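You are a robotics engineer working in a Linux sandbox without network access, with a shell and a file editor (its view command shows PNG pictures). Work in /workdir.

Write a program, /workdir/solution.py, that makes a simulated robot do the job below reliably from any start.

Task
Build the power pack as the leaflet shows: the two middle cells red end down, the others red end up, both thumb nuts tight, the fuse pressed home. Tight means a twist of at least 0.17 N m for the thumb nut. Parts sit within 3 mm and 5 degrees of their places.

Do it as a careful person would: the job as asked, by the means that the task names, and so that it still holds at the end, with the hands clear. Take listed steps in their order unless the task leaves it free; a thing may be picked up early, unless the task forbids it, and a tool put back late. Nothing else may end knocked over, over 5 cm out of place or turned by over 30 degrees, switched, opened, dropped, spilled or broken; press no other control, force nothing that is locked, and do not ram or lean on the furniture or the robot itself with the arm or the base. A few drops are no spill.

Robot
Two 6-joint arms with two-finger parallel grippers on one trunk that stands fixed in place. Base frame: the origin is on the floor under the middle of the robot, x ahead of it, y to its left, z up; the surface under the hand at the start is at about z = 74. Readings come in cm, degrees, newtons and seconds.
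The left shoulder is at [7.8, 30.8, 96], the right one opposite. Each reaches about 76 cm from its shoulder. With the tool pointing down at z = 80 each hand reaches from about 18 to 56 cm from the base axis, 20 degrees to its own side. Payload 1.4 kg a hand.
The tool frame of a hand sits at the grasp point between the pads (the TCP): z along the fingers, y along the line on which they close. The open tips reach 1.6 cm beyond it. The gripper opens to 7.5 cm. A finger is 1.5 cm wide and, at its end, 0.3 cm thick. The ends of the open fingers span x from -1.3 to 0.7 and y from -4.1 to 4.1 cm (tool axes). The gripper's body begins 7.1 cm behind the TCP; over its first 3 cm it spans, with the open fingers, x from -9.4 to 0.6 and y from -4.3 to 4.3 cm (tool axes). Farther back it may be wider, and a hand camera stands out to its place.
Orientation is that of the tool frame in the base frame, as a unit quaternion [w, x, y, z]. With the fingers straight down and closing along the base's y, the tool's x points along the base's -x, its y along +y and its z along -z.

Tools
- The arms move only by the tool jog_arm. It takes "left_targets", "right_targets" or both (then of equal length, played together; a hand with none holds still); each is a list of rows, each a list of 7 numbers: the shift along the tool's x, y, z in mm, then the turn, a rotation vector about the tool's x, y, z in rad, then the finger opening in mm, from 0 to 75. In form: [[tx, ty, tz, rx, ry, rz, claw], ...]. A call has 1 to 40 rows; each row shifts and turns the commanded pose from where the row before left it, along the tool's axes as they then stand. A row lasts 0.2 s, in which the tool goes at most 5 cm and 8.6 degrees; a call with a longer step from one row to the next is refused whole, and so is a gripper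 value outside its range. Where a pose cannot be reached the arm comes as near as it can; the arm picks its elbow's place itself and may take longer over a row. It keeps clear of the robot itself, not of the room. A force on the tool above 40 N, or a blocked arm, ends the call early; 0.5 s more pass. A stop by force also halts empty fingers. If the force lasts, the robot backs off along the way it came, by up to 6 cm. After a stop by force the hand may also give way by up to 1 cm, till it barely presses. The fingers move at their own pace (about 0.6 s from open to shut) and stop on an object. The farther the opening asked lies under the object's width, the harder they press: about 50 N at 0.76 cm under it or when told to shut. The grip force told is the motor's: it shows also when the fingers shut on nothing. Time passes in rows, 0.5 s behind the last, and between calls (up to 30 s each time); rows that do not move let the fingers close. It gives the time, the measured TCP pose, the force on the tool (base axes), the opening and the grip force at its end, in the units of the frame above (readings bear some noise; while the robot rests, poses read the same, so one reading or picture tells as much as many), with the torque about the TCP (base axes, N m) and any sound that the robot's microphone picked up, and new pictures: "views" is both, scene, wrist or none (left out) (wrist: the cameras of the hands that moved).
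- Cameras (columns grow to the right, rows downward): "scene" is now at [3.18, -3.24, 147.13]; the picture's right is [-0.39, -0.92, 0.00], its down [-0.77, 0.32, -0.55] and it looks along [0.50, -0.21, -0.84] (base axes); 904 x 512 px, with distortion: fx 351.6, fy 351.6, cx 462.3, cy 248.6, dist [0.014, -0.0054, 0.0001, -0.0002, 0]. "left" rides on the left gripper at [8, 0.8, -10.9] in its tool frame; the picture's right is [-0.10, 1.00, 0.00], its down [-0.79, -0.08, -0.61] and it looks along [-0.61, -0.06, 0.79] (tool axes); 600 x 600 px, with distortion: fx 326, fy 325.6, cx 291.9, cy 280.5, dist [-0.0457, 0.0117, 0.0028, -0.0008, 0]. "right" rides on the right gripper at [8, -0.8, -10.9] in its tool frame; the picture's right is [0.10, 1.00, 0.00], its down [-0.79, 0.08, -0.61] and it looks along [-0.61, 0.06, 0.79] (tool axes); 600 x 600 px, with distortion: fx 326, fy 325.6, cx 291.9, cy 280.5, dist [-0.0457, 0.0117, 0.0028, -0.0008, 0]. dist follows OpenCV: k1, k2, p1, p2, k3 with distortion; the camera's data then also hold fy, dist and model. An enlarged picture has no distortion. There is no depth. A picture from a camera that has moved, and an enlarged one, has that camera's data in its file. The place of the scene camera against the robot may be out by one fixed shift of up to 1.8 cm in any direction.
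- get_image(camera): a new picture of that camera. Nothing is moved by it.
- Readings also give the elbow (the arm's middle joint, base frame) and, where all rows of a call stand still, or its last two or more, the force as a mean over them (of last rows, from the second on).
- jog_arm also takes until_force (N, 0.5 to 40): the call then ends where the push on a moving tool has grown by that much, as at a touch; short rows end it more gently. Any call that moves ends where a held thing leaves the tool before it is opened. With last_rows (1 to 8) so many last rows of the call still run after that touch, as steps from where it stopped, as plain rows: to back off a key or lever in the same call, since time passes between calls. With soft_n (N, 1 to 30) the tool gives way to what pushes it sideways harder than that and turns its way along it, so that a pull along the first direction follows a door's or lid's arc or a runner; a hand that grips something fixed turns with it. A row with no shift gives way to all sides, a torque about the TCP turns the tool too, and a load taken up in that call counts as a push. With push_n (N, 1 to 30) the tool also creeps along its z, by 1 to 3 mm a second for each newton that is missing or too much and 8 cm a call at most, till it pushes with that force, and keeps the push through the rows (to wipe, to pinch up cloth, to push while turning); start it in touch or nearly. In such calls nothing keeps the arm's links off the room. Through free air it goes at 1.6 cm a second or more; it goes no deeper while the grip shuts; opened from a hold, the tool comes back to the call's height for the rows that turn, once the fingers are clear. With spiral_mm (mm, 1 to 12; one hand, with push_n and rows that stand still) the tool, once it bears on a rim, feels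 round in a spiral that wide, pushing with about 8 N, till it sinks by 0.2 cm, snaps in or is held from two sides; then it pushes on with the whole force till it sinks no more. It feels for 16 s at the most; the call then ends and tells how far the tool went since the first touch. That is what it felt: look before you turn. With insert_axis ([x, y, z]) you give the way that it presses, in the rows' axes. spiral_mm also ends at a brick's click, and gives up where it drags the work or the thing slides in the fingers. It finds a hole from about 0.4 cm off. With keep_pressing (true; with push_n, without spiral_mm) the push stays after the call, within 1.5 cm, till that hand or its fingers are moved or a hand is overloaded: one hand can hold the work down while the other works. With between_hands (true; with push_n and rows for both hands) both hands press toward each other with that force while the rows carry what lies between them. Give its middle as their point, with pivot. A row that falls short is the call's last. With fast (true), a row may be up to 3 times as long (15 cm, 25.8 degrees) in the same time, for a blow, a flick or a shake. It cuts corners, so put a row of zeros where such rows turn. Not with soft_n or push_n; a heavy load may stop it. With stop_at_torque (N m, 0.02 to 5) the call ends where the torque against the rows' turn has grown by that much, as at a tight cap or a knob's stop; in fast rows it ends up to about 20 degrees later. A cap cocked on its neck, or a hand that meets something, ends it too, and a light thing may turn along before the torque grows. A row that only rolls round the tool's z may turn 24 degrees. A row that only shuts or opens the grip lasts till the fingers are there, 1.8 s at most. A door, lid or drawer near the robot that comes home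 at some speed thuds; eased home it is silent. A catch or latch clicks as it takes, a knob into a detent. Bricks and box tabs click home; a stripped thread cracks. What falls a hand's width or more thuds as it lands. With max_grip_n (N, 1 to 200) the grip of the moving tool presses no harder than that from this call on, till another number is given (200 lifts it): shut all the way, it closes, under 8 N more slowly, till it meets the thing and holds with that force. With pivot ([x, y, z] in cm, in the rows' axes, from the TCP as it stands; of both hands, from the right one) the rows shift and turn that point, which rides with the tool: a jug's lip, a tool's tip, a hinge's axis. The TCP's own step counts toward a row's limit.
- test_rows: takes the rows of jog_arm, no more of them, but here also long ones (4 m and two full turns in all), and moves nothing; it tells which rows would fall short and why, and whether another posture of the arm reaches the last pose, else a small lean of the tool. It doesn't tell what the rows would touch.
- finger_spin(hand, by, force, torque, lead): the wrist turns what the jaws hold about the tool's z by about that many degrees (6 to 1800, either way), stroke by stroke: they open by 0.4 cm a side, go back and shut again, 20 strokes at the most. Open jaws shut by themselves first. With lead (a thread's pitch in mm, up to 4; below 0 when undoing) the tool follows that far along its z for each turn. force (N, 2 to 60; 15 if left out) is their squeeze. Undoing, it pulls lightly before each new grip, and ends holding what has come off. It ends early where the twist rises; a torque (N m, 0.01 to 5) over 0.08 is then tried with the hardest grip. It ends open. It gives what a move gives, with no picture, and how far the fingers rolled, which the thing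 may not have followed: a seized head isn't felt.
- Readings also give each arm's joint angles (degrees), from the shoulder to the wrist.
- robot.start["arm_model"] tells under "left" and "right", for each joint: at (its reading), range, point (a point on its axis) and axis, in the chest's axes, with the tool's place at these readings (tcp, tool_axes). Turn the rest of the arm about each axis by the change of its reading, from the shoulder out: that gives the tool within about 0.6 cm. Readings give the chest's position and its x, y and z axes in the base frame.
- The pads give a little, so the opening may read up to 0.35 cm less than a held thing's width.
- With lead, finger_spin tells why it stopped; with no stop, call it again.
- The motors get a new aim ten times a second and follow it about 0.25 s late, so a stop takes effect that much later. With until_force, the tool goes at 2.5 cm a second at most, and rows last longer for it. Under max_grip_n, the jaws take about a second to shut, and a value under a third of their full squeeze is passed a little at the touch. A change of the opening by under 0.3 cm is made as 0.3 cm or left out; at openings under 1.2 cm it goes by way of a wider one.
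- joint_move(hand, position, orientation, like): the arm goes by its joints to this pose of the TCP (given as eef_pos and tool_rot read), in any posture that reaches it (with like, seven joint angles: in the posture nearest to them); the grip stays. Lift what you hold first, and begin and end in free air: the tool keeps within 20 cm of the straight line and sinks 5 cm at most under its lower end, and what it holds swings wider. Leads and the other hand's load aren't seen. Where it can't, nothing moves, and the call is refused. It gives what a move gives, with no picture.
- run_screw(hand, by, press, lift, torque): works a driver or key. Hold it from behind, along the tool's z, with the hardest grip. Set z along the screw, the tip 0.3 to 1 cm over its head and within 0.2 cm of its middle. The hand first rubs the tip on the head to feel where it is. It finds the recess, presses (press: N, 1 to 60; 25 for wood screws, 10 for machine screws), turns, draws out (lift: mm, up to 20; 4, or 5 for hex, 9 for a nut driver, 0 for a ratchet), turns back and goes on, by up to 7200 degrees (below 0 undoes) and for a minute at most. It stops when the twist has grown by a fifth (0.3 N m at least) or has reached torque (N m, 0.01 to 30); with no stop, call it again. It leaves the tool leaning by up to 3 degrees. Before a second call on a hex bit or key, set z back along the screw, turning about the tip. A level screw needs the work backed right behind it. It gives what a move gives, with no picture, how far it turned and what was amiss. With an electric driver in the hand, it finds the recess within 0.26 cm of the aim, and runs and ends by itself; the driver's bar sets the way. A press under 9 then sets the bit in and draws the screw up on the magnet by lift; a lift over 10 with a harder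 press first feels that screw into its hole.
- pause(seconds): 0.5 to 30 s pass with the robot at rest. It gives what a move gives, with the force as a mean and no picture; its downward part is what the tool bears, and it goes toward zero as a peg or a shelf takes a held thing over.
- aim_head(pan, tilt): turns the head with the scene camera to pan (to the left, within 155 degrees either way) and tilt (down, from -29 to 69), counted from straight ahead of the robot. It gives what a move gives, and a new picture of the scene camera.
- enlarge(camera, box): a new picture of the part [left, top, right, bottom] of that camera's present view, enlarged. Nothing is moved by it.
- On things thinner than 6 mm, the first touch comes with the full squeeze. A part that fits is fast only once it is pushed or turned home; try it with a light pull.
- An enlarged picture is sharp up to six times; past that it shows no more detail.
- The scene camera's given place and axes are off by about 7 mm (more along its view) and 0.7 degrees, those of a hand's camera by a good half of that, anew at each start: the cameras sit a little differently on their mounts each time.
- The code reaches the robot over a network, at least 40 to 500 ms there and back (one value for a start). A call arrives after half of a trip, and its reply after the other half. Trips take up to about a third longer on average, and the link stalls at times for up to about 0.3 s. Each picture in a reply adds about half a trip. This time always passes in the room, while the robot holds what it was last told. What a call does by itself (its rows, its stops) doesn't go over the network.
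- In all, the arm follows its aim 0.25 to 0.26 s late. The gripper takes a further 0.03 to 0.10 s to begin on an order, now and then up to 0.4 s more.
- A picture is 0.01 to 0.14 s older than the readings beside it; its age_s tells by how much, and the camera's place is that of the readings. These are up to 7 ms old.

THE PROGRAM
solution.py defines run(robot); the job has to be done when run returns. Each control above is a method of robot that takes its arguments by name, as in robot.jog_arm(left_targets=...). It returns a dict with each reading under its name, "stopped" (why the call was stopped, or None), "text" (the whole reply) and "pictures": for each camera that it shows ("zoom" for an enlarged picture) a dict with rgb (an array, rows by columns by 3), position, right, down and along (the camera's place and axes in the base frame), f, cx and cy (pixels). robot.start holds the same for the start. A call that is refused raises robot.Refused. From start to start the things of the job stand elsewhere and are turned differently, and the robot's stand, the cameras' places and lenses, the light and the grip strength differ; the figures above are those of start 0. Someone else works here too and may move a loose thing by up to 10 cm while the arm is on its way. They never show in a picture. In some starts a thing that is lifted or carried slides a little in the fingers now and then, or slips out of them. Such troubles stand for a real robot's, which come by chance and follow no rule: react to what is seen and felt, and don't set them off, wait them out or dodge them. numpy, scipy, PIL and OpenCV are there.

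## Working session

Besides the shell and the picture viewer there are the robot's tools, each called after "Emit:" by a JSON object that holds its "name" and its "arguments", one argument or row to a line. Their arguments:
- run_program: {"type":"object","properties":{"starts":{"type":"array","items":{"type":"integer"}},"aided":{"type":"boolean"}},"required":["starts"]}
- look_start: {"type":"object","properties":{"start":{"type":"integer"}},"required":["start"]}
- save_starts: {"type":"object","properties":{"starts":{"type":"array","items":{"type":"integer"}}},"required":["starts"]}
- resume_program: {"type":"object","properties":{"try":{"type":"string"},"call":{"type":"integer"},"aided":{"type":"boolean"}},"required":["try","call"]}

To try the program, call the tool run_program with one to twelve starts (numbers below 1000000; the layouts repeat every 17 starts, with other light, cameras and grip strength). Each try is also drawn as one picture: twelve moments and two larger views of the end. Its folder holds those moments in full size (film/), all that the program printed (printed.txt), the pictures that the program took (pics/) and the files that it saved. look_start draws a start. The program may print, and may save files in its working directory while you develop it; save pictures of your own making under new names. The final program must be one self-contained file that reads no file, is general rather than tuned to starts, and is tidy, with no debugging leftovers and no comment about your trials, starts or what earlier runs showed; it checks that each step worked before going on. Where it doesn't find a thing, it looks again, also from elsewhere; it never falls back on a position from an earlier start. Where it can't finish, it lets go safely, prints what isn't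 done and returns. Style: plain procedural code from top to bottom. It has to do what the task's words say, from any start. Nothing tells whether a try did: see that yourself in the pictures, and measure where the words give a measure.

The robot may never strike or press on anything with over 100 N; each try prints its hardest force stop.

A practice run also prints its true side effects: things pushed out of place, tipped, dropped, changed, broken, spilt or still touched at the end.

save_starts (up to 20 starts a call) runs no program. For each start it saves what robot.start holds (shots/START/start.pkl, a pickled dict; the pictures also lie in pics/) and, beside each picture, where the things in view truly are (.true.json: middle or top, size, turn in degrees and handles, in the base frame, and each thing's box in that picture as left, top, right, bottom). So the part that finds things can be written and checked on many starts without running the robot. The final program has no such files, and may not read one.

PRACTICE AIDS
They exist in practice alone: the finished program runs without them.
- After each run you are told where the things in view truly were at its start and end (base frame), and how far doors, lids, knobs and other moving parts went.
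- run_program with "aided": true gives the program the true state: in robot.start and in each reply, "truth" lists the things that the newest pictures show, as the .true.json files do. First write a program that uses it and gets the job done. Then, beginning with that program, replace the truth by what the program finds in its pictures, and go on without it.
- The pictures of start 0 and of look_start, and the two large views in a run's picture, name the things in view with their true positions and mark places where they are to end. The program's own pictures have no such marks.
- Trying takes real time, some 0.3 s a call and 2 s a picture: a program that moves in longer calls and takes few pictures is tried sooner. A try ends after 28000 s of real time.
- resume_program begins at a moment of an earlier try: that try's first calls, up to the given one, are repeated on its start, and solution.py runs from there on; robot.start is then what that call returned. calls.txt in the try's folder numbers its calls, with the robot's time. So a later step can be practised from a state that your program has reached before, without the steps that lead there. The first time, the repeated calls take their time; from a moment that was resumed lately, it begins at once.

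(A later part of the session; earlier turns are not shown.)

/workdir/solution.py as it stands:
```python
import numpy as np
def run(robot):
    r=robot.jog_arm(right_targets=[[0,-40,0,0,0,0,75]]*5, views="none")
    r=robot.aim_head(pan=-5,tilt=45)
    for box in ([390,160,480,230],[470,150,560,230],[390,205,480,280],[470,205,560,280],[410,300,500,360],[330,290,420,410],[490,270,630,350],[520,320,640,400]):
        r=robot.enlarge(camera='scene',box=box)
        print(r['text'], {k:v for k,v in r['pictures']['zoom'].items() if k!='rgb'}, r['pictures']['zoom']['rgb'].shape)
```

View /workdir/dev/a.png

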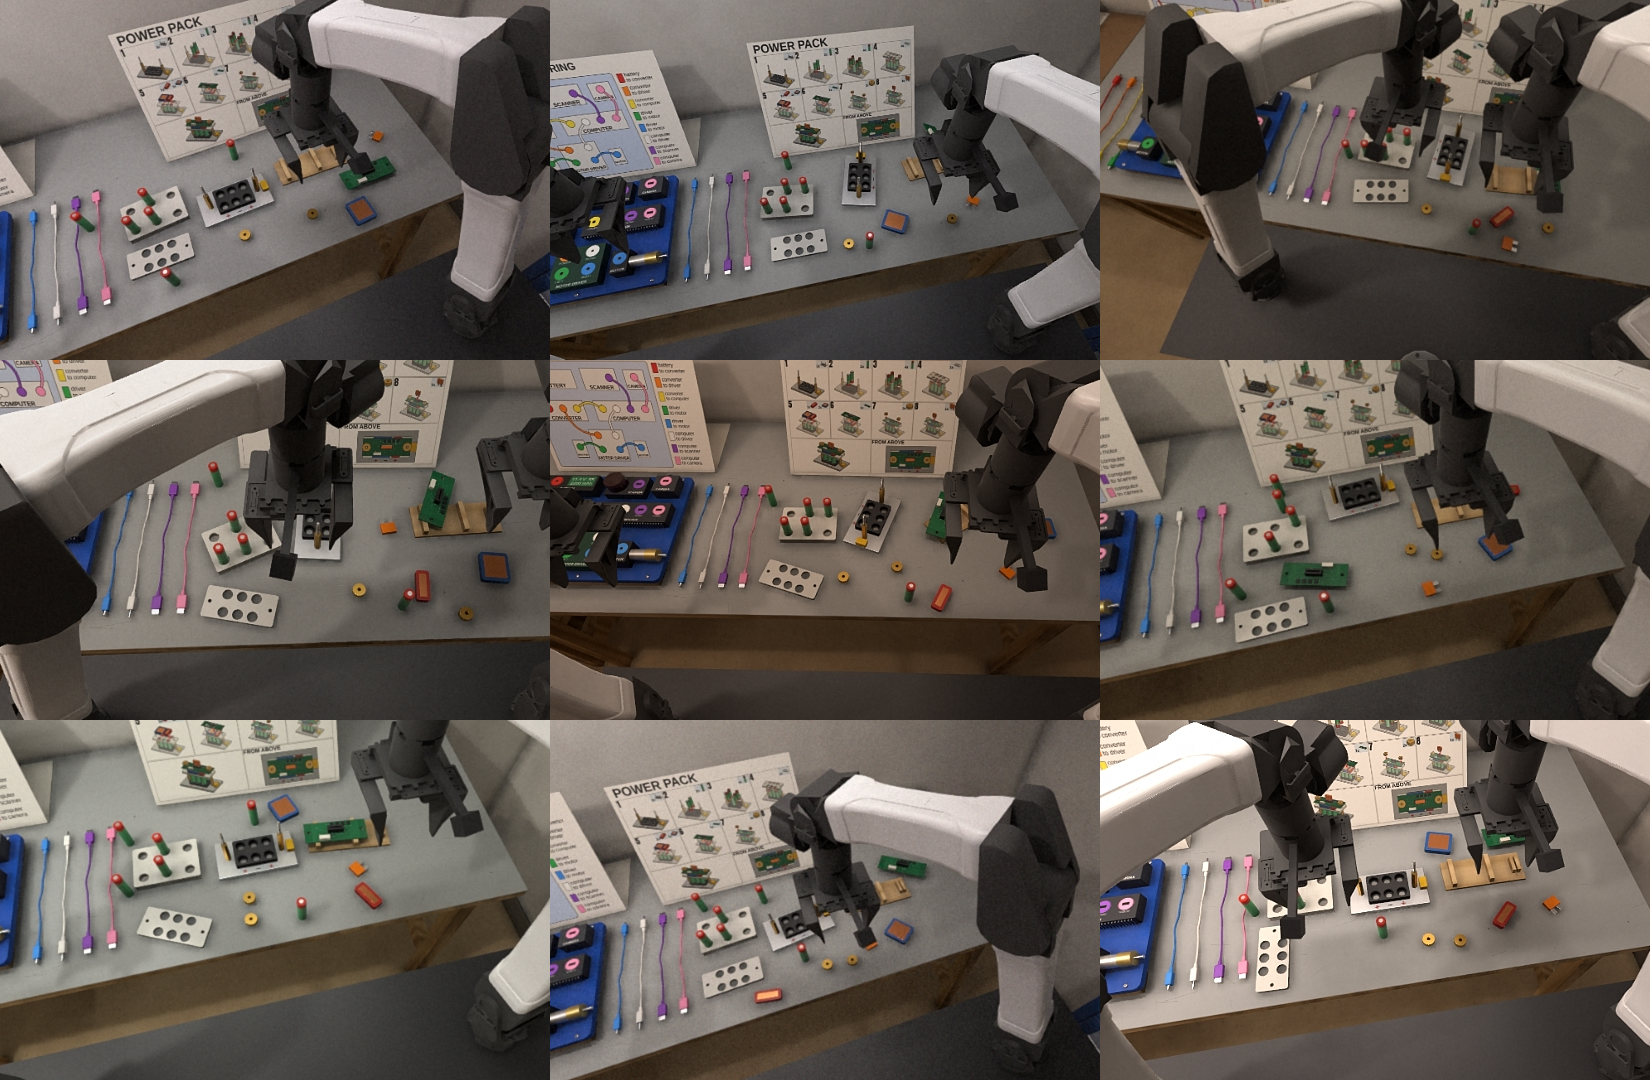

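View /workdir/dev/b.png

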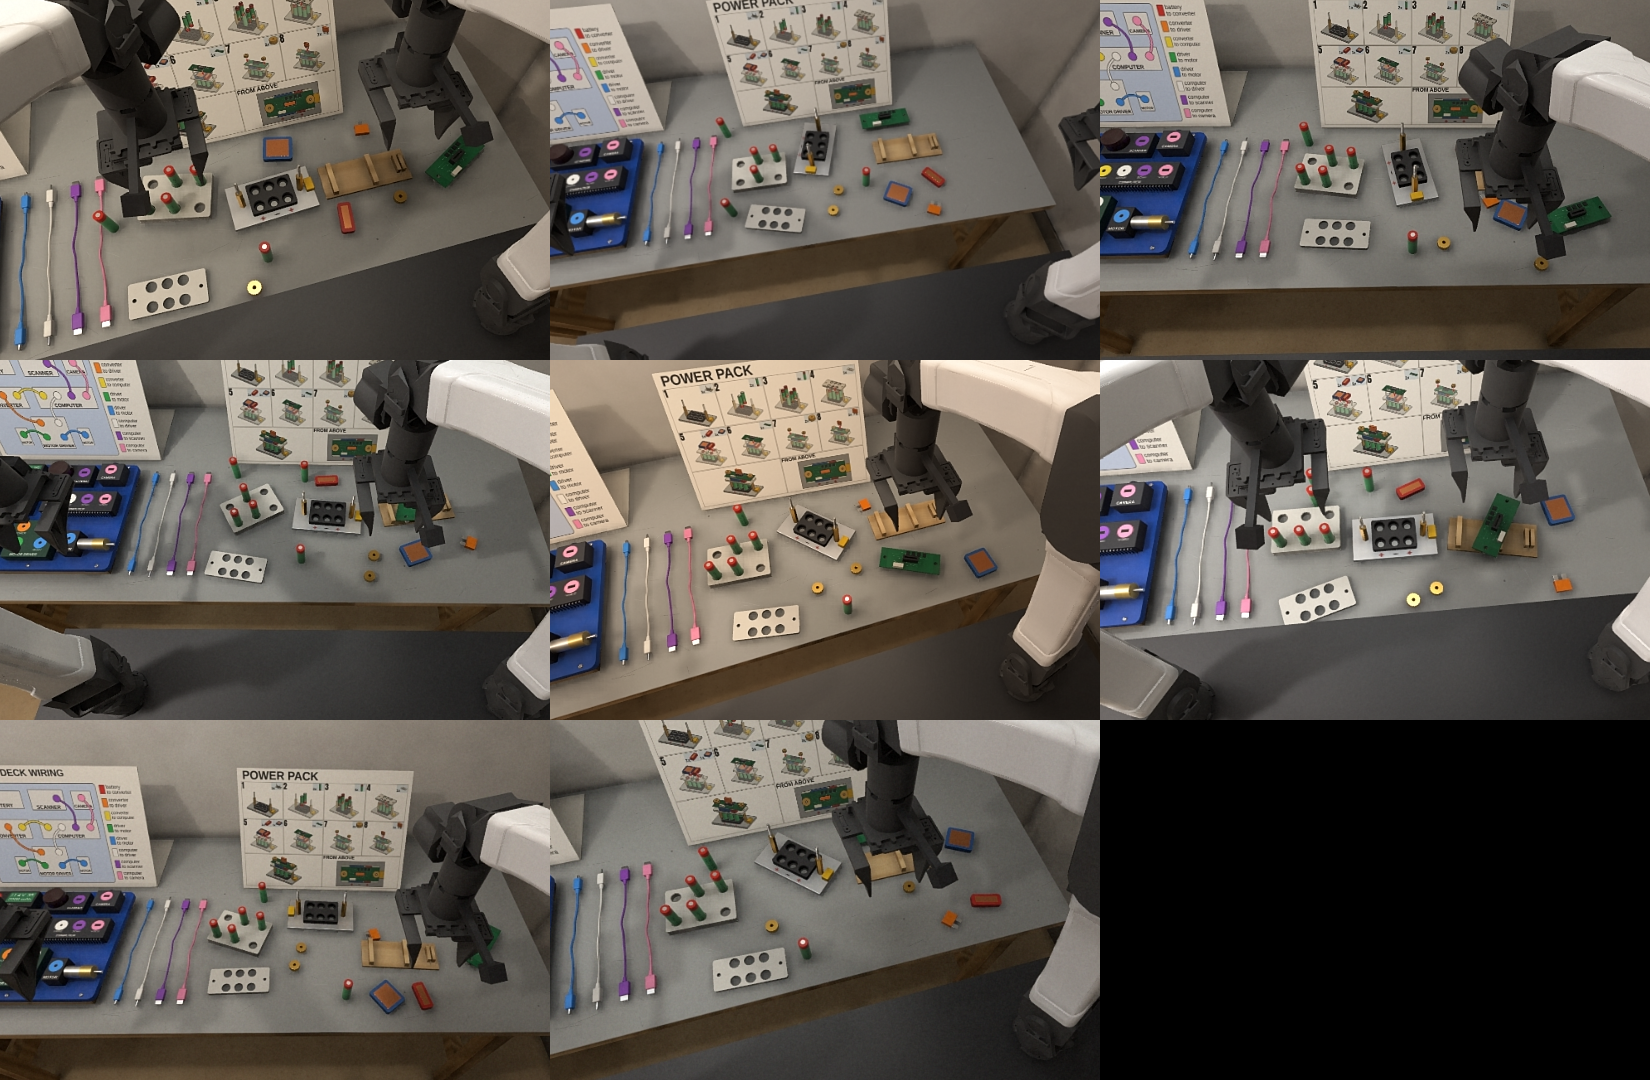

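```bash
cd /workdir; python3 - <<'EOF'
import pickle,numpy as np
from scipy.spatial.transform import Rotation as Ro
np.set_printoptions(precision=3,suppress=True)
for s in (0,5,9):
  d=pickle.load(open(f'shots/{s}/start.pkl','rb'))
  for h in('left','right'):
    m=d['arm_model'][h]
    P=np.array(m['point']);A=np.array(m['axis']);q=np.array(m['at'])
    tcp=np.array(m['tcp']);R=np.array(m['tool_axes']).T
    goal=np.array([0,0,0,90,90,90,0.])
    for j in range(7):
        if j==2: continue
        Q=Ro.from_rotvec(A[j]*np.radians(goal[j]-q[j])).as_matrix()
        P[j+1:]=(P[j+1:]-P[j])@Q.T+P[j];A[j+1:]=A[j+1:]@Q.T
        tcp=Q@(tcp-P[j])+P[j];R=Q@R
    print(s,h,P[[0,1,3,4,5,6]].ravel(),A[[0,1,3,4,5,6]].ravel().round(2),tcp,R.ravel())
    p=d['pictures'][h]; w,x,y,z=d[h+'_tool_rot']; Rt=Ro.from_quat([x,y,z,w]).as_matrix()
    print('   cam',Rt.T@(p['position']-d[h+'_eef_pos']),Rt.T@p['right'],Rt.T@p['down'],Rt.T@p['along'], d['chest position'])
EOF
```

```text
0 left [ 6.    30.    -4.09   8.    29.999 -0.     8.003 30.001 26.403 32.502
 30.003 32.396 36.453 30.003 24.996 32.502 29.999 21.475] [ 0.  0. -1. -0.  1.  0. -0.  1. -0. -0.  1. -0.  1.  0.  0. -0. -0.  1.] [28.102 30.001  8.373] [-1. -0.  0. -0.  1.  0. -0.  0. -1.]
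   cam [  7.94    0.793 -11.021] [-0.097  0.995  0.001] [-0.787 -0.077 -0.612] [-0.609 -0.06   0.791] [-0.0, -0.02, 96.0]
0 right [  6.    -30.     -4.09    8.003 -29.997   0.      7.993 -29.999  26.401
  32.5   -30.004  32.398  36.445 -30.004  25.002  32.501 -29.997  21.467] [ 0.  0.  1.  0.  1.  0.  0.  1.  0.  0.  1. -0. -1.  0. -0. -0.  0. -1.] [ 28.104 -30.001   8.376] [-1.  0. -0.  0.  1.  0.  0.  0. -1.]
   cam [  7.986  -0.873 -10.93 ] [0.098 0.995 0.002] [-0.787  0.078 -0.612] [-0.609  0.058  0.791] [-0.0, -0.02, 96.0]
5 left [ 6.    30.    -4.09   7.999 29.996  0.     8.001 29.995 26.399 32.501
 29.993 32.405 36.455 30.001 25.001 32.502 29.996 21.475] [ 0.  0. -1. -0.  1.  0. -0.  1. -0. -0.  1. -0.  1.  0. -0.  0. -0.  1.] [28.098 29.996  8.372] [-1. -0. -0. -0.  1.  0.  0.  0. -1.]
   cam [  7.912   0.757 -11.053] [-0.096  0.995  0.   ] [-0.788 -0.076 -0.611] [-0.608 -0.059  0.792] [0.02, 0.0, 96.0]
5 right [  6.    -30.     -4.09    8.    -29.998   0.      8.002 -29.997  26.399
  32.498 -29.995  32.397  36.457 -30.     24.997  32.5   -30.     21.476] [ 0.  0.  1.  0.  1.  0.  0.  1.  0.  0.  1.  0. -1.  0. -0.  0.  0. -1.] [ 28.102 -29.994   8.368] [-1.  0.  0.  0.  1.  0. -0.  0. -1.]
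   cam [  8.07   -0.882 -10.938] [0.099 0.995 0.   ] [-0.787  0.078 -0.612] [-0.61   0.06   0.791] [0.02, 0.0, 96.0]
9 left [ 6.    30.    -4.09   8.002 29.998 -0.     8.002 29.995 26.404 32.499
 29.994 32.403 36.451 29.995 24.999 32.494 29.995 21.473] [ 0.  0. -1.  0.  1.  0.  0.  1.  0.  0.  1.  0.  1. -0.  0.  0. -0.  1.] [28.1   29.992  8.371] [-1.  0. -0.  0.  1.  0.  0.  0. -1.]
   cam [  7.925   0.728 -11.035] [-0.096  0.995 -0.   ] [-0.786 -0.076 -0.613] [-0.61  -0.059  0.79 ] [-0.01, 0.01, 96.01]
9 right [  6.    -30.     -4.09    8.001 -29.995  -0.      8.002 -30.     26.399
  32.499 -29.997  32.393  36.454 -29.994  25.     32.501 -29.994  21.463] [ 0.  0.  1. -0.  1.  0. -0.  1.  0. -0.  1. -0. -1. -0.  0. -0.  0. -1.] [ 28.104 -29.995   8.368] [-1. -0. -0. -0.  1.  0.  0.  0. -1.]
   cam [  8.086  -0.864 -10.948] [ 0.097  0.995 -0.001] [-0.787  0.076 -0.612] [-0.609  0.06   0.791] [-0.01, 0.01, 96.01]
```

```bash
cd /workdir; mkdir -p dev/src dev/exp; cat > dev/exp/kin.py <<'EOF'
import numpy as np, cv2, pickle, time
np.set_printoptions(precision=3,suppress=True,linewidth=200)
def rot(v):
    return cv2.Rodrigues(np.asarray(v,float).reshape(3,1))[0]
def rotvec(R):
    from scipy.spatial.transform import Rotation
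    return Rotation.from_matrix(R).as_rotvec()
def pose(R=None,p=(0,0,0)):
    T=np.eye(4)
    if R is not None: T[:3,:3]=R
    T[:3,3]=p
    return T
def inv(T):
    return pose(T[:3,:3].T,-T[:3,:3].T@T[:3,3])
def rx(a): return rot([np.radians(a),0,0])
def ry(a): return rot([0,np.radians(a),0])
def rz(a): return rot([0,0,np.radians(a)])
def quat(q):
    w,x,y,z=np.array(q)/np.linalg.norm(q)
    return np.array([[1-2*(y*y+z*z),2*(x*y-z*w),2*(x*z+y*w)],[2*(x*y+z*w),1-2*(x*x+z*z),2*(y*z-x*w)],[2*(x*z-y*w),2*(y*z+x*w),1-2*(x*x+y*y)]])
SIDE={'left':1,'right':-1}
def joints(r,h):
    q=np.array(r[h+'_joint angles'],float)[[0,1,3,4,5,6]]
    q[4]-=90
    if h=='left': q[[0,4,5]]*=-1
    return q
def frames(h,q):
    T=pose(rz(q[0]),(6,30*SIDE[h],96)); F=[T]
    T=T@pose(ry(q[1]),(2,0,0)); F.append(T)
    T=T@pose(ry(q[2]),(0,0,26.4)); F.append(T)
    T=T@pose(ry(q[3]),(-6,0,24.5)); F.append(T)
    T=T@pose(rx(0)@rot([np.radians(q[4]),0,0]),(0,0,7.4)); F.append(T)
    T=T@pose(rz(q[5])); F.append(T)
    F.append(T@pose(None,(4.4,0,16.625)))
    return F
def fk(h,q): return frames(h,q)[-1]
def jac(h,q):
    F=frames(h,q); p=F[-1][:3,3]; J=np.zeros((6,6))
    for j,a in enumerate((2,1,1,1,0,2)):
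        ax=F[j][:3,a]; J[:3,j]=np.cross(ax,p-F[j][:3,3]); J[3:,j]=ax
    return J
LO=np.array([-148,-88,14,-88,-88,-118.]); HI=np.array([148,118,175,88,88,118.])
def ik(h,T):
    R=T[:3,:3]; W=T[:3,3]-R@(4.4,0,16.625)-(6,30*SIDE[h],96)
    q1=np.degrees(np.arctan2(W[1],W[0])); M=rz(-q1)@R; z=M[:,2]
    s=np.degrees(np.arctan2(z[0],z[2]))%360
    q5=np.degrees(np.arcsin(np.clip(-z[1],-1,1)))
    N=(ry(s)@rx(q5)).T@M; q6=np.degrees(np.arctan2(N[1,0],N[0,0]))
    r=np.hypot(W[0],W[1])-2-7.4*np.sin(np.radians(s)); u=W[2]-7.4*np.cos(np.radians(s))
    L=np.hypot(24.5,6); c=(r*r+u*u-26.4**2-L*L)/(2*26.4*L)
    if abs(c)>1: return None
    e=np.arccos(c); q2=np.degrees(np.arctan2(r,u)-np.arctan2(L*np.sin(e),26.4+L*c)); q3=np.degrees(e+np.arctan2(6,24.5))
    return np.array([q1,q2,q3,s-q2-q3,q5,q6])
def read(r,h): return pose(quat(r[h+'_tool_rot']),r[h+'_eef_pos'])
def down(yaw=0,pitch=0,roll=0): return rz(yaw)@ry(180)@ry(pitch)@rx(roll)
def rows_between(A,B,claw,step=4.5,turn=8.0):
    d=B[:3,3]-A[:3,3]; w=rotvec(A[:3,:3].T@B[:3,:3])
    n=int(max(1,np.ceil(np.linalg.norm(d)/step),np.ceil(np.degrees(np.linalg.norm(w))/turn)))
    return [[*map(float,10*(A[:3,:3]@rot(w*k/n)).T@d/n),*map(float,w/n),claw] for k in range(n)]
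def campose(p): return pose(np.array([p['right'],p['down'],p['along']]).T,p['position'])
EOF
cat > dev/exp/e1.py <<'EOF'
LOG=[]
def run(robot):
    cmd={h:read(robot.start,h) for h in SIDE}
    def go(h,T,claw=75,views='none',hold=0,tag=''):
        rows=rows_between(cmd[h],T,claw)+[[0,0,0,0,0,0,claw]]*hold
        r=robot.jog_arm(**{h+'_targets':rows},views=views); cmd[h]=T
        LOG.append(dict(h=h,cmd=T,tag=tag,r={k:v for k,v in r.items() if k!='pictures'}))
        q=joints(r,h)
        print(tag,'t',r['time_s'],'dq',q-ik(h,T),'dp',r[h+'_eef_pos']-T[:3,3],'fk',fk(h,q)[:3,3]-r[h+'_eef_pos'],r[h+'_force'],r[h+'_ft_torque'],r['stopped'])
        return r
    h='right'
    T0=pose(down(),(40,-15,90))
    go(h,T0,tag='to')
    for i in range(4): go(h,T0,hold=4,tag='hold')
    q0=ik(h,T0)
    for j in range(6):
        for d in (4,4,0,0,0.5,1,2,-4,-4,0,0):
            q=q0.copy(); q[j]+=d
            go(h,fk(h,q),tag=f'j{j} {d}')
    pickle.dump(LOG,open('log.pkl','wb'))
EOF
cat dev/exp/kin.py dev/exp/e1.py > solution.py; python3 - <<'EOF'
import sys; sys.path.insert(0,'/workdir/dev/exp')
from kin import *
d=pickle.load(open('/workdir/shots/0/start.pkl','rb'))
for h in SIDE:
    q=joints(d,h); print(q,ik(h,read(d,h)),(fk(h,q)-read(d,h)).ravel())
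EOF
```

```text
[ 25.2   6.2 103.3  71.2  -0.6  24.6] [ 25.167   6.166 103.341  71.228  -0.594  24.59 ] [-0.    -0.     0.001  0.02  -0.    -0.     0.     0.028 -0.001  0.    -0.    -0.001  0.     0.     0.     0.   ]
[20.1 18.8 86.6 74.2 -0.7 19.6] [20.04  18.831 86.576 74.213 -0.716 19.584] [ 0.    -0.001  0.    -0.016 -0.001 -0.    -0.     0.026 -0.    -0.    -0.     0.006  0.     0.     0.     0.   ]
```

Emit:
{"name": "run_program", "arguments": {
  "starts": [0]
}}

```text
start 0: the program ran to its end; ended at 71 s after 71 calls; force stops 0; side effects: none; picture: runs/004_start0/film.png
truly, at the start (base frame, cm): pack base middle [49.3, -1.8, 78.9], turned -88.0 degrees; cell middle [55.1, 30.1, 77.2], turned -114.0 degrees; cell middle [55.4, 16.2, 77.6], turned -85.0 degrees; cell middle [61.6, -5.3, 77.2], turned -59.0 degrees; cell middle [49.6, 20.3, 77.6], turned -85.0 degrees; cell middle [50.0, 15.7, 77.6], turned -85.0 degrees; cell middle [35.2, 14.9, 77.2], turned -122.0 degrees; spacer frame middle [42.1, 16.6, 74.4], turned -90.0 degrees; wide contact cap middle [35.0, -27.5, 74.6], turned -86.0 degrees; narrow contact cap middle [60.2, -35.5, 74.6], turned -81.0 degrees; protection board middle [43.4, -33.5, 75.4], turned -89.0 degrees; thumb nut middle [39.4, -1.3, 74.7], turned -172.0 degrees; thumb nut middle [38.4, -16.9, 74.7], turned 147.0 degrees; fuse middle [53.7, -41.5, 74.4], turned -51.0 degrees; blue plug middle [38.1, 41.5, 74.6], turned -90.0 degrees; white plug middle [37.9, 37.0, 74.6], turned -90.0 degrees
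truly, at the end (base frame, cm): pack base middle [49.3, -1.8, 78.9], turned -88.0 degrees; cell middle [55.1, 30.1, 77.2], turned -114.0 degrees; cell middle [55.4, 16.2, 77.6], turned -85.0 degrees; cell middle [61.6, -5.3, 77.2], turned -59.0 degrees; cell middle [49.6, 20.3, 77.6], turned -85.0 degrees; cell middle [50.0, 15.7, 77.6], turned -85.0 degrees; cell middle [35.2, 14.9, 77.2], turned -122.0 degrees; spacer frame middle [42.1, 16.6, 74.4], turned -90.0 degrees; wide contact cap middle [35.0, -27.5, 74.6], turned -86.0 degrees; narrow contact cap middle [60.2, -35.5, 74.6], turned -81.0 degrees; protection board middle [43.4, -33.5, 75.4], turned -89.0 degrees; thumb nut middle [39.4, -1.3, 74.7], turned -172.0 degrees; thumb nut middle [38.4, -16.9, 74.7], turned 147.0 degrees; fuse middle [53.7, -41.5, 74.4], turned -51.0 degrees; board rest middle [52.2, -22.2, 75.0], turned -90.0 degrees; blue plug middle [38.1, 41.5, 74.6], turned -90.0 degrees
-0.    -0.337] dp [0.304 0.    0.345] fk [-0.013 -0.008  0.038] [-0.2, 0.3, 1.0] [-0.04, -0.04, -0.02] None
j4 2 t 56.5 dq [-0.037 -0.61  -0.094 -0.396 -0.7   -0.337] dp [0.199 0.271 0.346] fk [-0.007 -0.03   0.052] [-1.4, -0.8, 0.7] [0.09, -0.01, -0.03] None
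j4 -4 t 57.4 dq [-0.037 -0.51  -0.194 -0.296  1.9   -0.337] dp [ 0.431 -0.477  0.268] fk [0.03  0.017 0.014] [-2.5, -0.8, 0.2] [-0.04, -0.12, 0.01] None
j4 -4 t 58.4 dq [-0.037 -0.51  -0.094 -0.296  0.9   -0.337] dp [ 0.331 -0.187  0.308] fk [-0.02  -0.022 -0.023] [-2.3, -0.5, -0.1] [-0.03, -0.06, 0.0] None
j4 0 t 59.3 dq [-0.037 -0.51  -0.094 -0.396 -1.3   -0.237] dp [0.12 0.4  0.38] fk [-0.001  0.007 -0.018] [0.5, 0.3, -0.1] [0.09, -0.02, 0.08] None
j4 0 t 60.2 dq [-0.037 -0.51  -0.094 -0.396 -0.6   -0.237] dp [0.17 0.21 0.35] fk [ 0.023  0.008 -0.011] [0.5, 0.1, 1.3] [0.07, 0.0, 0.05] None
j5 4 t 61.2 dq [-0.137 -0.51  -0.094 -0.396 -0.6   -1.637] dp [0.199 0.063 0.37 ] fk [ 0.013 -0.012 -0.028] [0.0, 0.1, 0.5] [0.07, -0.03, 0.05] None
j5 4 t 62.1 dq [-0.137 -0.51  -0.094 -0.396 -0.6   -0.937] dp [0.199 0.133 0.35 ] fk [ 0.016 -0.028 -0.007] [-0.3, -0.2, 0.6] [0.07, -0.06, 0.06] None
j5 0 t 63.0 dq [-0.137 -0.51  -0.094 -0.396 -0.6    1.363] dp [0.22 0.31 0.34] fk [ 0.001 -0.029  0.001] [0.3, -0.3, 1.6] [0.01, -0.01, -0.11] None
j5 0 t 64.0 dq [-0.137 -0.51  -0.094 -0.396 -0.6    0.663] dp [0.2  0.24 0.36] fk [ 0.019 -0.013 -0.02 ] [-0.1, -0.1, 0.3] [0.08, -0.01, -0.07] None
j5 0.5 t 64.9 dq [-0.137 -0.51  -0.094 -0.396 -0.6    0.163] dp [0.2   0.202 0.35 ] fk [ 0.019 -0.013 -0.01 ] [-0.9, 0.1, 0.9] [0.06, -0.01, -0.06] None
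j5 1 t 65.8 dq [-0.137 -0.51  -0.094 -0.396 -0.6   -0.237] dp [0.189 0.183 0.35 ] fk [ 0.03  -0.025 -0.01 ] [0.4, 0.5, 1.2] [0.05, -0.04, 0.0] None
j5 2 t 66.8 dq [-0.037 -0.51  -0.094 -0.396 -0.6   -0.937] dp [0.177 0.136 0.32 ] fk [0.013 0.028 0.02 ] [0.1, -1.0, 1.1] [0.05, 0.02, 0.04] None
j5 -4 t 67.7 dq [-0.037 -0.51   0.006 -0.396 -0.6    1.863] dp [0.169 0.377 0.31 ] fk [-0.03  -0.016 -0.01 ] [3.1, 2.0, 2.1] [0.05, 0.04, -0.06] None
j5 -4 t 68.7 dq [-0.037 -0.51   0.006 -0.396 -0.6    0.863] dp [0.179 0.267 0.3  ] fk [-0.036  0.018 -0.002] [2.5, 2.0, 0.7] [0.07, 0.04, -0.05] None
j5 0 t 69.6 dq [-0.137 -0.51   0.006 -0.396 -0.6   -1.437] dp [0.15 0.1  0.29] fk [ 0.025 -0.051  0.01 ] [-0.8, -0.8, 0.8] [0.06, -0.01, 0.05] None
j5 0 t 70.5 dq [-0.137 -0.51   0.006 -0.396 -0.6   -0.737] dp [0.14 0.15 0.29] fk [ 0.034 -0.048  0.011] [-1.1, -1.3, 0.3] [0.05, -0.05, 0.02] None
```

```bash
cd /workdir; d=$(ls -d runs/* | tail -1); ls $d; cat $d/printed.txt | sed 's/  */ /g' | cut -c1-170
```

```text
calls.txt
film
film.png
log.pkl
pics
printed.txt
solution.py
to t 1.2 dq [-0.237 -1.01 1.506 1.404 -0.6 -0.737] dp [-1.12 -0.46 0.19] fk [-0.022 -0.015 0.011] [-5.5, -2.4, -2.2] [0.01, 0.15, 0.09] None
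hold t 3.0 dq [-0.137 -0.91 0.806 0.804 -0.6 -0.537] dp [-0.62 -0.19 0.29] fk [-0.003 -0.001 0.049] [-6.1, -2.4, -0.2] [0.05, 0.09, 0.06] None
hold t 4.7 dq [-0.137 -0.81 0.806 0.704 -0.6 -0.537] dp [-0.6 -0.18 0.3 ] fk [ 0.007 0. -0.028] [-6.3, -2.8, -1.7] [0.08, 0.08, 0.06] None
hold t 6.5 dq [-0.137 -0.81 0.806 0.704 -0.6 -0.537] dp [-0.59 -0.16 0.3 ] fk [-0.003 -0.02 -0.028] [-5.2, -2.9, -0.7] [0.02, 0.1, 0.06] None
hold t 8.2 dq [-0.137 -0.81 0.706 0.704 -0.6 -0.537] dp [-0.57 -0.15 0.31] fk [ 0.022 -0.012 -0.003] [-5.2, -3.2, -1.3] [0.05, 0.08, 0.06] None
j0 4 t 9.1 dq [-0.137 -0.91 0.906 0.504 -0.4 -0.537] dp [-0.491 -0.245 0.3 ] fk [-0.024 -0.009 -0.025] [-5.0, -2.2, -0.4] [-0.05, 0.03, 0.1] None
j0 4 t 10.1 dq [ 0.063 -0.91 0.906 0.504 -0.4 -0.437] dp [-0.551 -0.105 0.31 ] fk [-0.024 -0.029 -0.035] [-5.2, -3.2, -1.1] [-0.01, 0.05, 0.08] None
j0 0 t 11.1 dq [ 0.163 -0.81 0.706 0.604 -0.4 -0.337] dp [-0.54 -0.02 0.3 ] fk [-0.026 0.01 -0.006] [-7.8, -3.0, -1.6] [0.04, 0.05, 0.02] None
j0 0 t 12.0 dq [ 0.063 -0.81 0.706 0.604 -0.4 -0.337] dp [-0.52 -0.04 0.3 ] fk [-0.02 -0.029 -0.006] [-5.7, -2.8, -1.1] [0.02, 0.04, 0.03] None
j0 0.5 t 13.0 dq [-0.237 -0.81 0.606 0.604 -0.4 -0.337] dp [-0.468 -0.216 0.29 ] fk [ 0.053 -0.014 0.04 ] [-6.1, -3.1, -1.2] [0.01, 0.02, 0.04] None
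j0 1 t 13.9 dq [-0.337 -0.81 0.606 0.604 -0.4 -0.337] dp [-0.383 -0.321 0.3 ] fk [-0.003 0.029 0.03 ] [-4.2, -2.6, -0.6] [0.0, 0.04, 0.01] None
j0 2 t 14.8 dq [-0.337 -0.81 0.706 0.504 -0.4 -0.337] dp [-0.396 -0.327 0.32 ] fk [ 0.009 0.026 -0.034] [-5.7, -2.0, -0.8] [0.03, 0.07, 0.01] None
j0 -4 t 15.8 dq [ 0.363 -0.71 0.506 0.604 -0.3 -0.337] dp [-0.494 0.128 0.29 ] fk [-0.023 0.02 0.012] [-4.3, -2.3, 0.4] [0.12, 0.14, -0.06] None
j0 -4 t 16.7 dq [-0.137 -0.71 0.406 0.604 -0.3 -0.337] dp [-0.374 -0.132 0.3 ] fk [ 0.013 -0.007 0.038] [-3.1, -1.6, -0.2] [0.05, 0.1, -0.03] None
j0 0 t 17.6 dq [-0.437 -0.81 0.606 0.404 -0.3 -0.337] dp [-0.27 -0.32 0.29] fk [-0.006 -0.021 0.022] [-2.8, -1.4, 0.4] [-0.07, 0.04, 0.05] None
j0 0 t 18.6 dq [-0.137 -0.81 0.606 0.404 -0.3 -0.337] dp [-0.36 -0.18 0.29] fk [0.006 0.015 0.022] [-2.9, -1.4, -0.7] [-0.03, 0.08, 0.04] None
j1 4 t 19.5 dq [-0.137 -0.91 0.506 0.604 -0.3 -0.337] dp [-0.32 -0.167 0.446] fk [-0.028 0.005 0.006] [-3.7, -1.7, -1.3] [0.01, 0.09, 0.02] None
j1 4 t 20.4 dq [-0.137 -0.81 0.506 0.604 -0.3 -0.337] dp [-0.31 -0.187 0.386] fk [-0.052 0.02 0.006] [-3.2, -1.7, 0.4] [0.01, 0.06, 0.01] None
j1 0 t 21.5 dq [-0.137 1.89 0.406 0.504 -0.3 -0.337] dp [-0.57 -0.27 -1.26] fk [-0.014 0.016 0.019] [0.6, -0.5, -2.4] [-0.02, 0.03, -0.01] None
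j1 0 t 22.4 dq [-0.137 1.59 0.506 0.404 -0.3 -0.337] dp [-0.55 -0.23 -1.09] fk [-0.007 -0.014 -0.013] [3.4, 0.1, -1.5] [0.03, 0.07, -0.02] None
j1 0.5 t 23.3 dq [-0.137 1.09 0.406 0.404 -0.3 -0.337] dp [-0.51 -0.19 -0.784] fk [ 0.05 -0.016 0.021] [0.0, -1.8, -2.1] [0.03, 0.03, 0.01] None
j1 1 t 24.3 dq [-0.137 0.59 0.406 0.304 -0.3 -0.337] dp [-0.427 -0.15 -0.488] fk [ 0.059 -0.02 0.022] [1.4, -0.7, -1.2] [0.03, 0.08, 0.05] None
j1 2 t 25.2 dq [-0.137 -0.31 0.406 0.404 -0.3 -0.337] dp [-0.315 -0.106 0.102] fk [ 0.008 -0.04 -0.009] [-1.7, 0.6, -0.1] [0.02, 0.07, 0.03] None
j1 -4 t 26.1 dq [-0.137 1.69 0.506 0.204 -0.4 -0.337] dp [-0.39 -0.181 -1.215] fk [-0.033 0.02 0.002] [0.7, 0.9, -1.0] [0.02, -0.05, 0.02] None
j1 -4 t 27.1 dq [-0.137 0.99 0.506 0.204 -0.4 -0.337] dp [-0.35 -0.141 -0.785] fk [-0.022 -0. -0. ] [-0.2, -0.8, -2.2] [0.04, 0.0, 0.01] None
j1 0 t 28.0 dq [-0.137 -1.11 0.406 0.304 -0.3 -0.337] dp [-0.19 -0.08 0.54] fk [-0.006 -0.024 0.02 ] [-5.5, -1.9, -1.3] [0.01, 0.06, 0.0] None
j1 0 t 28.9 dq [-0.137 -0.71 0.406 0.304 -0.3 -0.337] dp [-0.23 -0.08 0.29] fk [-0.003 -0.038 0.027] [-5.4, -3.3, -0.8] [0.03, 0.0, 0.01] None
j2 4 t 29.9 dq [-0.137 -0.71 -0.794 0.204 -0.3 -0.337] dp [0.367 0.123 0.701] fk [0.017 0.003 0.005] [0.5, 0.2, 1.6] [-0.01, 0.01, 0.04] None
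j2 4 t 30.8 dq [-0.137 -0.71 -0.594 0.204 -0.2 -0.337] dp [0.287 0.103 0.651] fk [ 0.013 -0.041 -0.016] [0.6, 0.6, 1.8] [0.07, 0.03, 0.01] None
j2 0 t 32.0 dq [-0.137 -0.71 0.506 0.204 -0.3 -0.337] dp [-0.27 -0.11 0.24] fk [ 0.031 -0.01 0.033] [-5.0, -2.2, -0.1] [0.05, 0.03, 0.02] None
j2 0 t 32.9 dq [-0.137 -0.71 0.506 0.204 -0.3 -0.337] dp [-0.26 -0.09 0.24] fk [ 0.021 -0.03 0.033] [-3.2, -0.7, -0.1] [0.01, 0.07, 0.02] None
j2 0.5 t 33.8 dq [-0.037 -0.71 0.006 0.204 -0.3 -0.337] dp [-0.04 -0. 0.41] fk [0.005 0.029 0.043] [0.3, -0.5, 1.0] [0.05, 0.04, -0.02] None
j2 1 t 34.8 dq [-0.037 -0.61 -0.494 0.204 -0.3 -0.337] dp [0.181 0.08 0.578] fk [ 0.006 0.035 -0.008] [-2.6, -0.9, 0.3] [0.01, 0.04, 0.0] None
j2 2 t 35.7 dq [-0.037 -0.71 -0.694 0.204 -0.3 -0.337] dp [0.317 0.132 0.668] fk [-0.022 0.025 0.026] [1.2, 0.5, 2.6] [0.05, 0.04, 0.04] None
j2 -4 t 36.6 dq [-0.037 -0.61 1.106 0.204 -0.4 -0.337] dp [-0.543 -0.156 -0.038] fk [-0.006 0.014 0.015] [-4.2, -2.5, -0.6] [-0.01, 0.09, 0.03] None
j2 -4 t 37.6 dq [-0.037 -0.61 0.606 0.204 -0.4 -0.337] dp [-0.323 -0.086 0.132] fk [-0.009 0.029 0.041] [-5.9, -2.8, -2.1] [0.04, -0.01, 0.0] None
j2 0 t 38.5 dq [-0.037 -0.61 -0.994 0.104 -0.3 -0.337] dp [0.46 0.21 0.79] fk [-0.016 0.005 -0.031] [-1.1, -0.8, 1.0] [0.07, 0.03, 0.03] None
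j2 0 t 39.4 dq [-0.037 -0.61 -0.694 0.104 -0.3 -0.337] dp [0.29 0.15 0.66] fk [ 0.019 0.012 -0.014] [2.5, 0.4, 2.3] [0.03, 0.05, 0.01] None
j3 4 t 40.4 dq [-0.037 -0.61 -0.494 -1.596 -0.3 -0.337] dp [0.882 0.356 0.396] fk [-0.009 0.027 -0.001] [0.6, 0.6, 2.1] [0.04, -0.08, 0.06] None
j3 4 t 41.3 dq [-0.037 -0.61 -0.294 -0.896 -0.2 -0.337] dp [0.502 0.236 0.376] fk [ 0.02 -0.021 0.005] [1.7, 0.2, 1.5] [0.06, -0.01, 0.01] None
j3 0 t 42.2 dq [-0.037 -0.61 -0.294 1.404 -0.3 -0.337] dp [-0.38 -0.11 0.6 ] fk [ 0. 0.004 -0.01 ] [-1.1, -1.6, 1.4] [0.02, 0.1, 0.03] None
j3 0 t 43.2 dq [-0.037 -0.61 -0.294 0.604 -0.3 -0.337] dp [-0.06 0.03 0.53] fk [-0.007 -0.014 0.002] [-0.4, -1.5, 1.6] [0.02, 0.07, 0.01] None
j3 0.5 t 44.1 dq [-0.037 -0.61 -0.294 0.104 -0.3 -0.337] dp [0.135 0.086 0.483] fk [-0.007 0.006 0.012] [-2.5, -0.6, 0.1] [0.02, 0.03, 0.05] None
j3 1 t 45.0 dq [-0.037 -0.61 -0.194 -0.396 -0.3 -0.337] dp [0.29 0.142 0.415] fk [-0.012 0.008 0.005] [2.6, 0.2, 3.0] [0.01, 0.02, 0.06] None
j3 2 t 46.0 dq [-0.137 -0.61 -0.194 -0.996 -0.3 -0.337] dp [0.549 0.194 0.342] fk [-0.013 -0.012 0.024] [-0.1, -0.3, 1.3] [0.04, -0.01, -0.01] None
j3 -4 t 46.9 dq [-0.037 -0.61 -0.194 2.104 -0.3 -0.237] dp [-0.68 -0.223 0.527] fk [-0.022 -0.002 0.043] [-3.4, -1.6, 0.5] [0.02, 0.09, 0.03] None
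j3 -4 t 47.9 dq [-0.037 -0.61 -0.194 0.404 -0.4 -0.337] dp [-0.03 0.007 0.457] fk [-0.013 0.048 0.038] [1.8, 0.1, 1.3] [-0.03, 0.09, 0.02] None
j3 0 t 48.8 dq [-0.037 -0.61 -0.194 -1.496 -0.3 -0.337] dp [0.68 0.34 0.32] fk [ 0.031 -0.021 0.044] [-1.2, -0.6, -0.1] [0.05, -0.05, 0.01] None
j3 0 t 49.7 dq [-0.037 -0.61 -0.194 -0.396 -0.3 -0.337] dp [0.24 0.16 0.4 ] fk [ 0.039 -0.009 0.029] [-2.7, -2.3, -0.7] [0.04, -0.03, 0.01] None
j4 4 t 50.7 dq [-0.037 -0.61 -0.094 -0.496 -1.6 -0.337] dp [0.147 0.504 0.381] fk [-0.011 -0.002 0.015] [2.0, -0.8, 1.9] [0.07, 0.0, 0.07] None
j4 4 t 51.6 dq [-0.037 -0.61 -0.094 -0.496 -0.6 -0.237] dp [0.237 0.244 0.381] fk [ 0.005 -0.006 0.002] [0.5, -0.4, -0.1] [0.12, -0.02, 0.1] None
j4 0 t 52.5 dq [-0.037 -0.61 -0.094 -0.396 1.5 -0.337] dp [ 0.43 -0.36 0.33] fk [-0.006 0.006 0.017] [-0.6, 1.2, 0.8] [-0.04, -0.06, 0.01] None
j4 0 t 53.5 dq [-0.037 -0.61 -0.094 -0.396 1. -0.337] dp [ 0.38 -0.18 0.34] fk [-0.009 -0.038 0.018] [0.2, 0.4, 1.2] [-0.02, -0.08, -0.01] None
j4 0.5 t 54.6 dq [-0.037 -0.61 -0.094 -0.396 0.5 -0.337] dp [ 0.337 -0.085 0.343] fk [-0.019 0.002 0.028] [0.1, 0.6, 1.0] [-0.1, -0.01, -0.03] None
j4 1 t 55.5 dq [-0.137 -0.61 -0.094 -0.396 -0. -0.337] dp [0.304 0. 0.345] fk [-0.013 -0.008 0.038] [-0.2, 0.3, 1.0] [-0.04, -0.04, -0.02] None
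j4 2 t 56.5 dq [-0.037 -0.61 -0.094 -0.396 -0.7 -0.337] dp [0.199 0.271 0.346] fk [-0.007 -0.03 0.052] [-1.4, -0.8, 0.7] [0.09, -0.01, -0.03] None
j4 -4 t 57.4 dq [-0.037 -0.51 -0.194 -0.296 1.9 -0.337] dp [ 0.431 -0.477 0.268] fk [0.03 0.017 0.014] [-2.5, -0.8, 0.2] [-0.04, -0.12, 0.01] None
j4 -4 t 58.4 dq [-0.037 -0.51 -0.094 -0.296 0.9 -0.337] dp [ 0.331 -0.187 0.308] fk [-0.02 -0.022 -0.023] [-2.3, -0.5, -0.1] [-0.03, -0.06, 0.0] None
j4 0 t 59.3 dq [-0.037 -0.51 -0.094 -0.396 -1.3 -0.237] dp [0.12 0.4 0.38] fk [-0.001 0.007 -0.018] [0.5, 0.3, -0.1] [0.09, -0.02, 0.08] None
j4 0 t 60.2 dq [-0.037 -0.51 -0.094 -0.396 -0.6 -0.237] dp [0.17 0.21 0.35] fk [ 0.023 0.008 -0.011] [0.5, 0.1, 1.3] [0.07, 0.0, 0.05] None
j5 4 t 61.2 dq [-0.137 -0.51 -0.094 -0.396 -0.6 -1.637] dp [0.199 0.063 0.37 ] fk [ 0.013 -0.012 -0.028] [0.0, 0.1, 0.5] [0.07, -0.03, 0.05] None
j5 4 t 62.1 dq [-0.137 -0.51 -0.094 -0.396 -0.6 -0.937] dp [0.199 0.133 0.35 ] fk [ 0.016 -0.028 -0.007] [-0.3, -0.2, 0.6] [0.07, -0.06, 0.06] None
j5 0 t 63.0 dq [-0.137 -0.51 -0.094 -0.396 -0.6 1.363] dp [0.22 0.31 0.34] fk [ 0.001 -0.029 0.001] [0.3, -0.3, 1.6] [0.01, -0.01, -0.11] None
j5 0 t 64.0 dq [-0.137 -0.51 -0.094 -0.396 -0.6 0.663] dp [0.2 0.24 0.36] fk [ 0.019 -0.013 -0.02 ] [-0.1, -0.1, 0.3] [0.08, -0.01, -0.07] None
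j5 0.5 t 64.9 dq [-0.137 -0.51 -0.094 -0.396 -0.6 0.163] dp [0.2 0.202 0.35 ] fk [ 0.019 -0.013 -0.01 ] [-0.9, 0.1, 0.9] [0.06, -0.01, -0.06] None
j5 1 t 65.8 dq [-0.137 -0.51 -0.094 -0.396 -0.6 -0.237] dp [0.189 0.183 0.35 ] fk [ 0.03 -0.025 -0.01 ] [0.4, 0.5, 1.2] [0.05, -0.04, 0.0] None
j5 2 t 66.8 dq [-0.037 -0.51 -0.094 -0.396 -0.6 -0.937] dp [0.177 0.136 0.32 ] fk [0.013 0.028 0.02 ] [0.1, -1.0, 1.1] [0.05, 0.02, 0.04] None
j5 -4 t 67.7 dq [-0.037 -0.51 0.006 -0.396 -0.6 1.863] dp [0.169 0.377 0.31 ] fk [-0.03 -0.016 -0.01 ] [3.1, 2.0, 2.1] [0.05, 0.04, -0.06] None
j5 -4 t 68.7 dq [-0.037 -0.51 0.006 -0.396 -0.6 0.863] dp [0.179 0.267 0.3 ] fk [-0.036 0.018 -0.002] [2.5, 2.0, 0.7] [0.07, 0.04, -0.05] None
j5 0 t 69.6 dq [-0.137 -0.51 0.006 -0.396 -0.6 -1.437] dp [0.15 0.1 0.29] fk [ 0.025 -0.051 0.01 ] [-0.8, -0.8, 0.8] [0.06, -0.01, 0.05] None
j5 0 t 70.5 dq [-0.137 -0.51 0.006 -0.396 -0.6 -0.737] dp [0.14 0.15 0.29] fk [ 0.034 -0.048 0.011] [-1.1, -1.3, 0.3] [0.05, -0.05, 0.02] None
```

```bash
cd /workdir; cat > dev/exp/e2.py <<'EOF'
LOG=[]
def run(robot):
    cmd={h:read(robot.start,h) for h in SIDE}
    def go(h,T,claw=75,views='none',hold=0,tag=''):
        rows=rows_between(cmd[h],T,claw)+[[0,0,0,0,0,0,claw]]*hold
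        r=robot.jog_arm(**{h+'_targets':rows},views=views); cmd[h]=T
        LOG.append(dict(h=h,cmd=T,tag=tag,r=r,claw=claw))
        if r['stopped']: print(tag,r['stopped'])
        return r
    def zoom(cam,box,tag):
        r=robot.enlarge(camera=cam,box=box); LOG.append(dict(tag=tag,r=r,h=cam))
    CAM=np.array([8,0,-10.9]); AL=np.array([-0.61,0,0.79])
    B=np.array([49.3,-1.8,76.])
    for h in ('right','left'):
        s=SIDE[h]
        for (yaw,pitch,roll,dist) in [(0,0,0,24),(0,-20,0,22),(-40*s,-20,0,22),(-80*s,-20,0,22),(-110*s,-10,0,22),(-60*s,-40,0,22),(-30*s,-45,0,24),(0,-20,20*s,22),(30*s,-20,0,22),(60*s,-20,0,24),(-30*s,-20,-20*s,24),(-30*s,0,0,30)]:
            R=down(yaw,pitch,roll)
            d=R@ry(-10)@AL
            T=pose(R,B-d*dist-R@CAM)
            q=ik(h,T)
            if q is None or (q<LO).any() or (q>HI).any() or T[2,3]<86.5: print('skip',h,yaw,pitch,roll,T[:3,3],q); continue
            go(h,T,hold=8,views='wrist',tag='view')
        go(h,pose(down(),(28,40*s,96)))
    robot.aim_head(pan=0,tilt=55)
    h='right'
    for T,claw in ((pose(down(60),(30,-5,100)),75),(pose(down(60)@ry(0),(30,-5,100)),0),(pose(rz(90)@ry(90),(35,10,102)),75),(pose(rz(90)@ry(90)@rz(90),(35,10,102)),75),(pose(rz(90)@ry(90)@rz(90),(35,10,102)),20),(pose(rz(90)@ry(90)@rz(-90),(35,10,102)),0)):
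        q=ik(h,T); print(q)
        r=go(h,T,claw=claw,hold=8,views='both',tag='grip')
        p=r['pictures']['scene']; c=inv(campose(p))@(T@[-1,0,-5,1]); u=c[0]/c[2]*p['f']+p['cx']; v=c[1]/c[2]*p['f']+p['cy']
        zoom('scene',[int(u-130),int(v-80),int(u+130),int(v+80)],'gripzoom')
    pickle.dump(LOG,open('log.pkl','wb'))
EOF
cat dev/exp/kin.py dev/exp/e2.py > solution.py; python3 - <<'EOF'
import sys; sys.path.insert(0,'/workdir/dev/exp')
from kin import *
CAM=np.array([8,0,-10.9]); AL=np.array([-0.61,0,0.79])
B=np.array([49.3,-1.8,76.])
for p in (-30,30):print(p,down(0,p)[:,2])
for h in ('right',):
        s=SIDE[h]
        for (yaw,pitch,roll,dist) in [(0,0,0,24),(0,-20,0,22),(-40*s,-20,0,22),(-80*s,-20,0,22),(-110*s,-10,0,22),(-60*s,-40,0,22),(-30*s,-45,0,24),(0,-20,20*s,22),(30*s,-20,0,22),(60*s,-20,0,24),(-30*s,-20,-20*s,24),(-30*s,0,0,30)]:
            R=down(yaw,pitch,roll)
            d=R@ry(-10)@AL
            T=pose(R,B-d*dist-R@CAM)
            print(T[:3,3],(T@[8,0,-10.9,1])[:3],ik(h,T))
for T in (pose(down(60),(30,-5,100)),pose(rz(90)@ry(90),(35,10,102)),pose(rz(90)@ry(90)@rz(90),(35,10,102)),pose(rz(90)@ry(90)@rz(-90),(35,10,102))):print(ik('right',T))
EOF
```

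```text
-30 [ 0.5    0.    -0.866]
30 [-0.5    0.    -0.866]
[39.59 -1.8  81.23] [31.59 -1.8  92.13] [36.586 52.716 66.536 60.747  0.    36.586]
[40.233 -1.8   76.835] [28.988 -1.8   84.342] [40.79  43.65  93.84  27.104 12.911 39.036]
[42.355 -7.628 76.835] [ 33.74  -14.856  84.342] [ 31.292  39.351 102.294  18.568  -2.968  -8.19 ]
[ 47.726 -10.729  76.835] [ 45.773 -21.803  84.342] [ 23.171  48.178  84.987  35.572 -16.636 -55.177]
[ 52.304 -10.054  78.397] [ 55.646 -19.236  87.742] [ 24.942  63.601  51.142  64.386  -9.962 -84.982]
[44.897 -9.426 73.684] [ 38.33  -20.801  76.891] [ 22.002  40.889 117.38  -11.744 -23.311 -30.899]
[40.151 -7.082 72.832] [ 28.578 -13.764  74.883] [ 34.891  38.737 134.687 -38.32    3.457   3.463]
[40.314 -3.129 76.615] [29.293 -6.857 83.504] [ 32.616  37.094 111.167   4.474  -6.595  30.656]
[41.448  2.733 76.835] [31.709  8.356 84.342] [44.495 55.555 70.587 48.301 19.243 73.553]
[43.843  7.651 77.593] [38.221 17.39  85.1  ] None
[39.048 -5.654 77.297] [27.64  -7.935 84.186] [ 44.513  40.421 101.1    24.158  24.308  14.974]
[37.057 -8.869 85.262] [ 30.128 -12.869  96.162] [33.788 37.167 84.488 58.345  0.     3.788]
[ 47.717  27.371  65.927  86.702  -0.    -12.283]
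[ 38.87   16.512 123.488 -50.    -51.13    0.   ]
[ 34.986  29.026 117.367 -56.394 -55.014  90.   ]
[ 43.537  17.851 135.23  -63.081 -46.463 -90.   ]
```

```bash
cd /workdir; python3 - <<'EOF'
s=open('dev/exp/e2.py').read()
s=s.replace("[(0,0,0,24),(0,-20,0,22),(-40*s,-20,0,22),(-80*s,-20,0,22),(-110*s,-10,0,22),(-60*s,-40,0,22),(-30*s,-45,0,24),(0,-20,20*s,22),(30*s,-20,0,22),(60*s,-20,0,24),(-30*s,-20,-20*s,24),(-30*s,0,0,30)]",
"[(0,0,0,88),(0,-10,0,88),(-40*s,-10,0,88),(-40*s,10,0,88),(-80*s,0,0,88),(-110*s,0,0,88),(-60*s,10,15*s,88),(-30*s,-20,0,88),(0,-10,20*s,88),(30*s,-10,0,88),(-30*s,0,-20*s,88),(-30*s,0,0,96),(-30*s,10,0,100),(-30*s,0,0,88)]")
s=s.replace("d=R@ry(-10)@AL\n            T=pose(R,B-d*dist-R@CAM)","d=R@ry(10)@AL\n            T=pose(R,B-d*((B-R@CAM)[2]-dist)/d[2]-R@CAM)")
s=s.replace("(30,-5,100)","(36,-8,97)")
open('dev/exp/e2.py','w').write(s)
EOF
cat dev/exp/kin.py dev/exp/e2.py > solution.py
```

```text
(no output)
```

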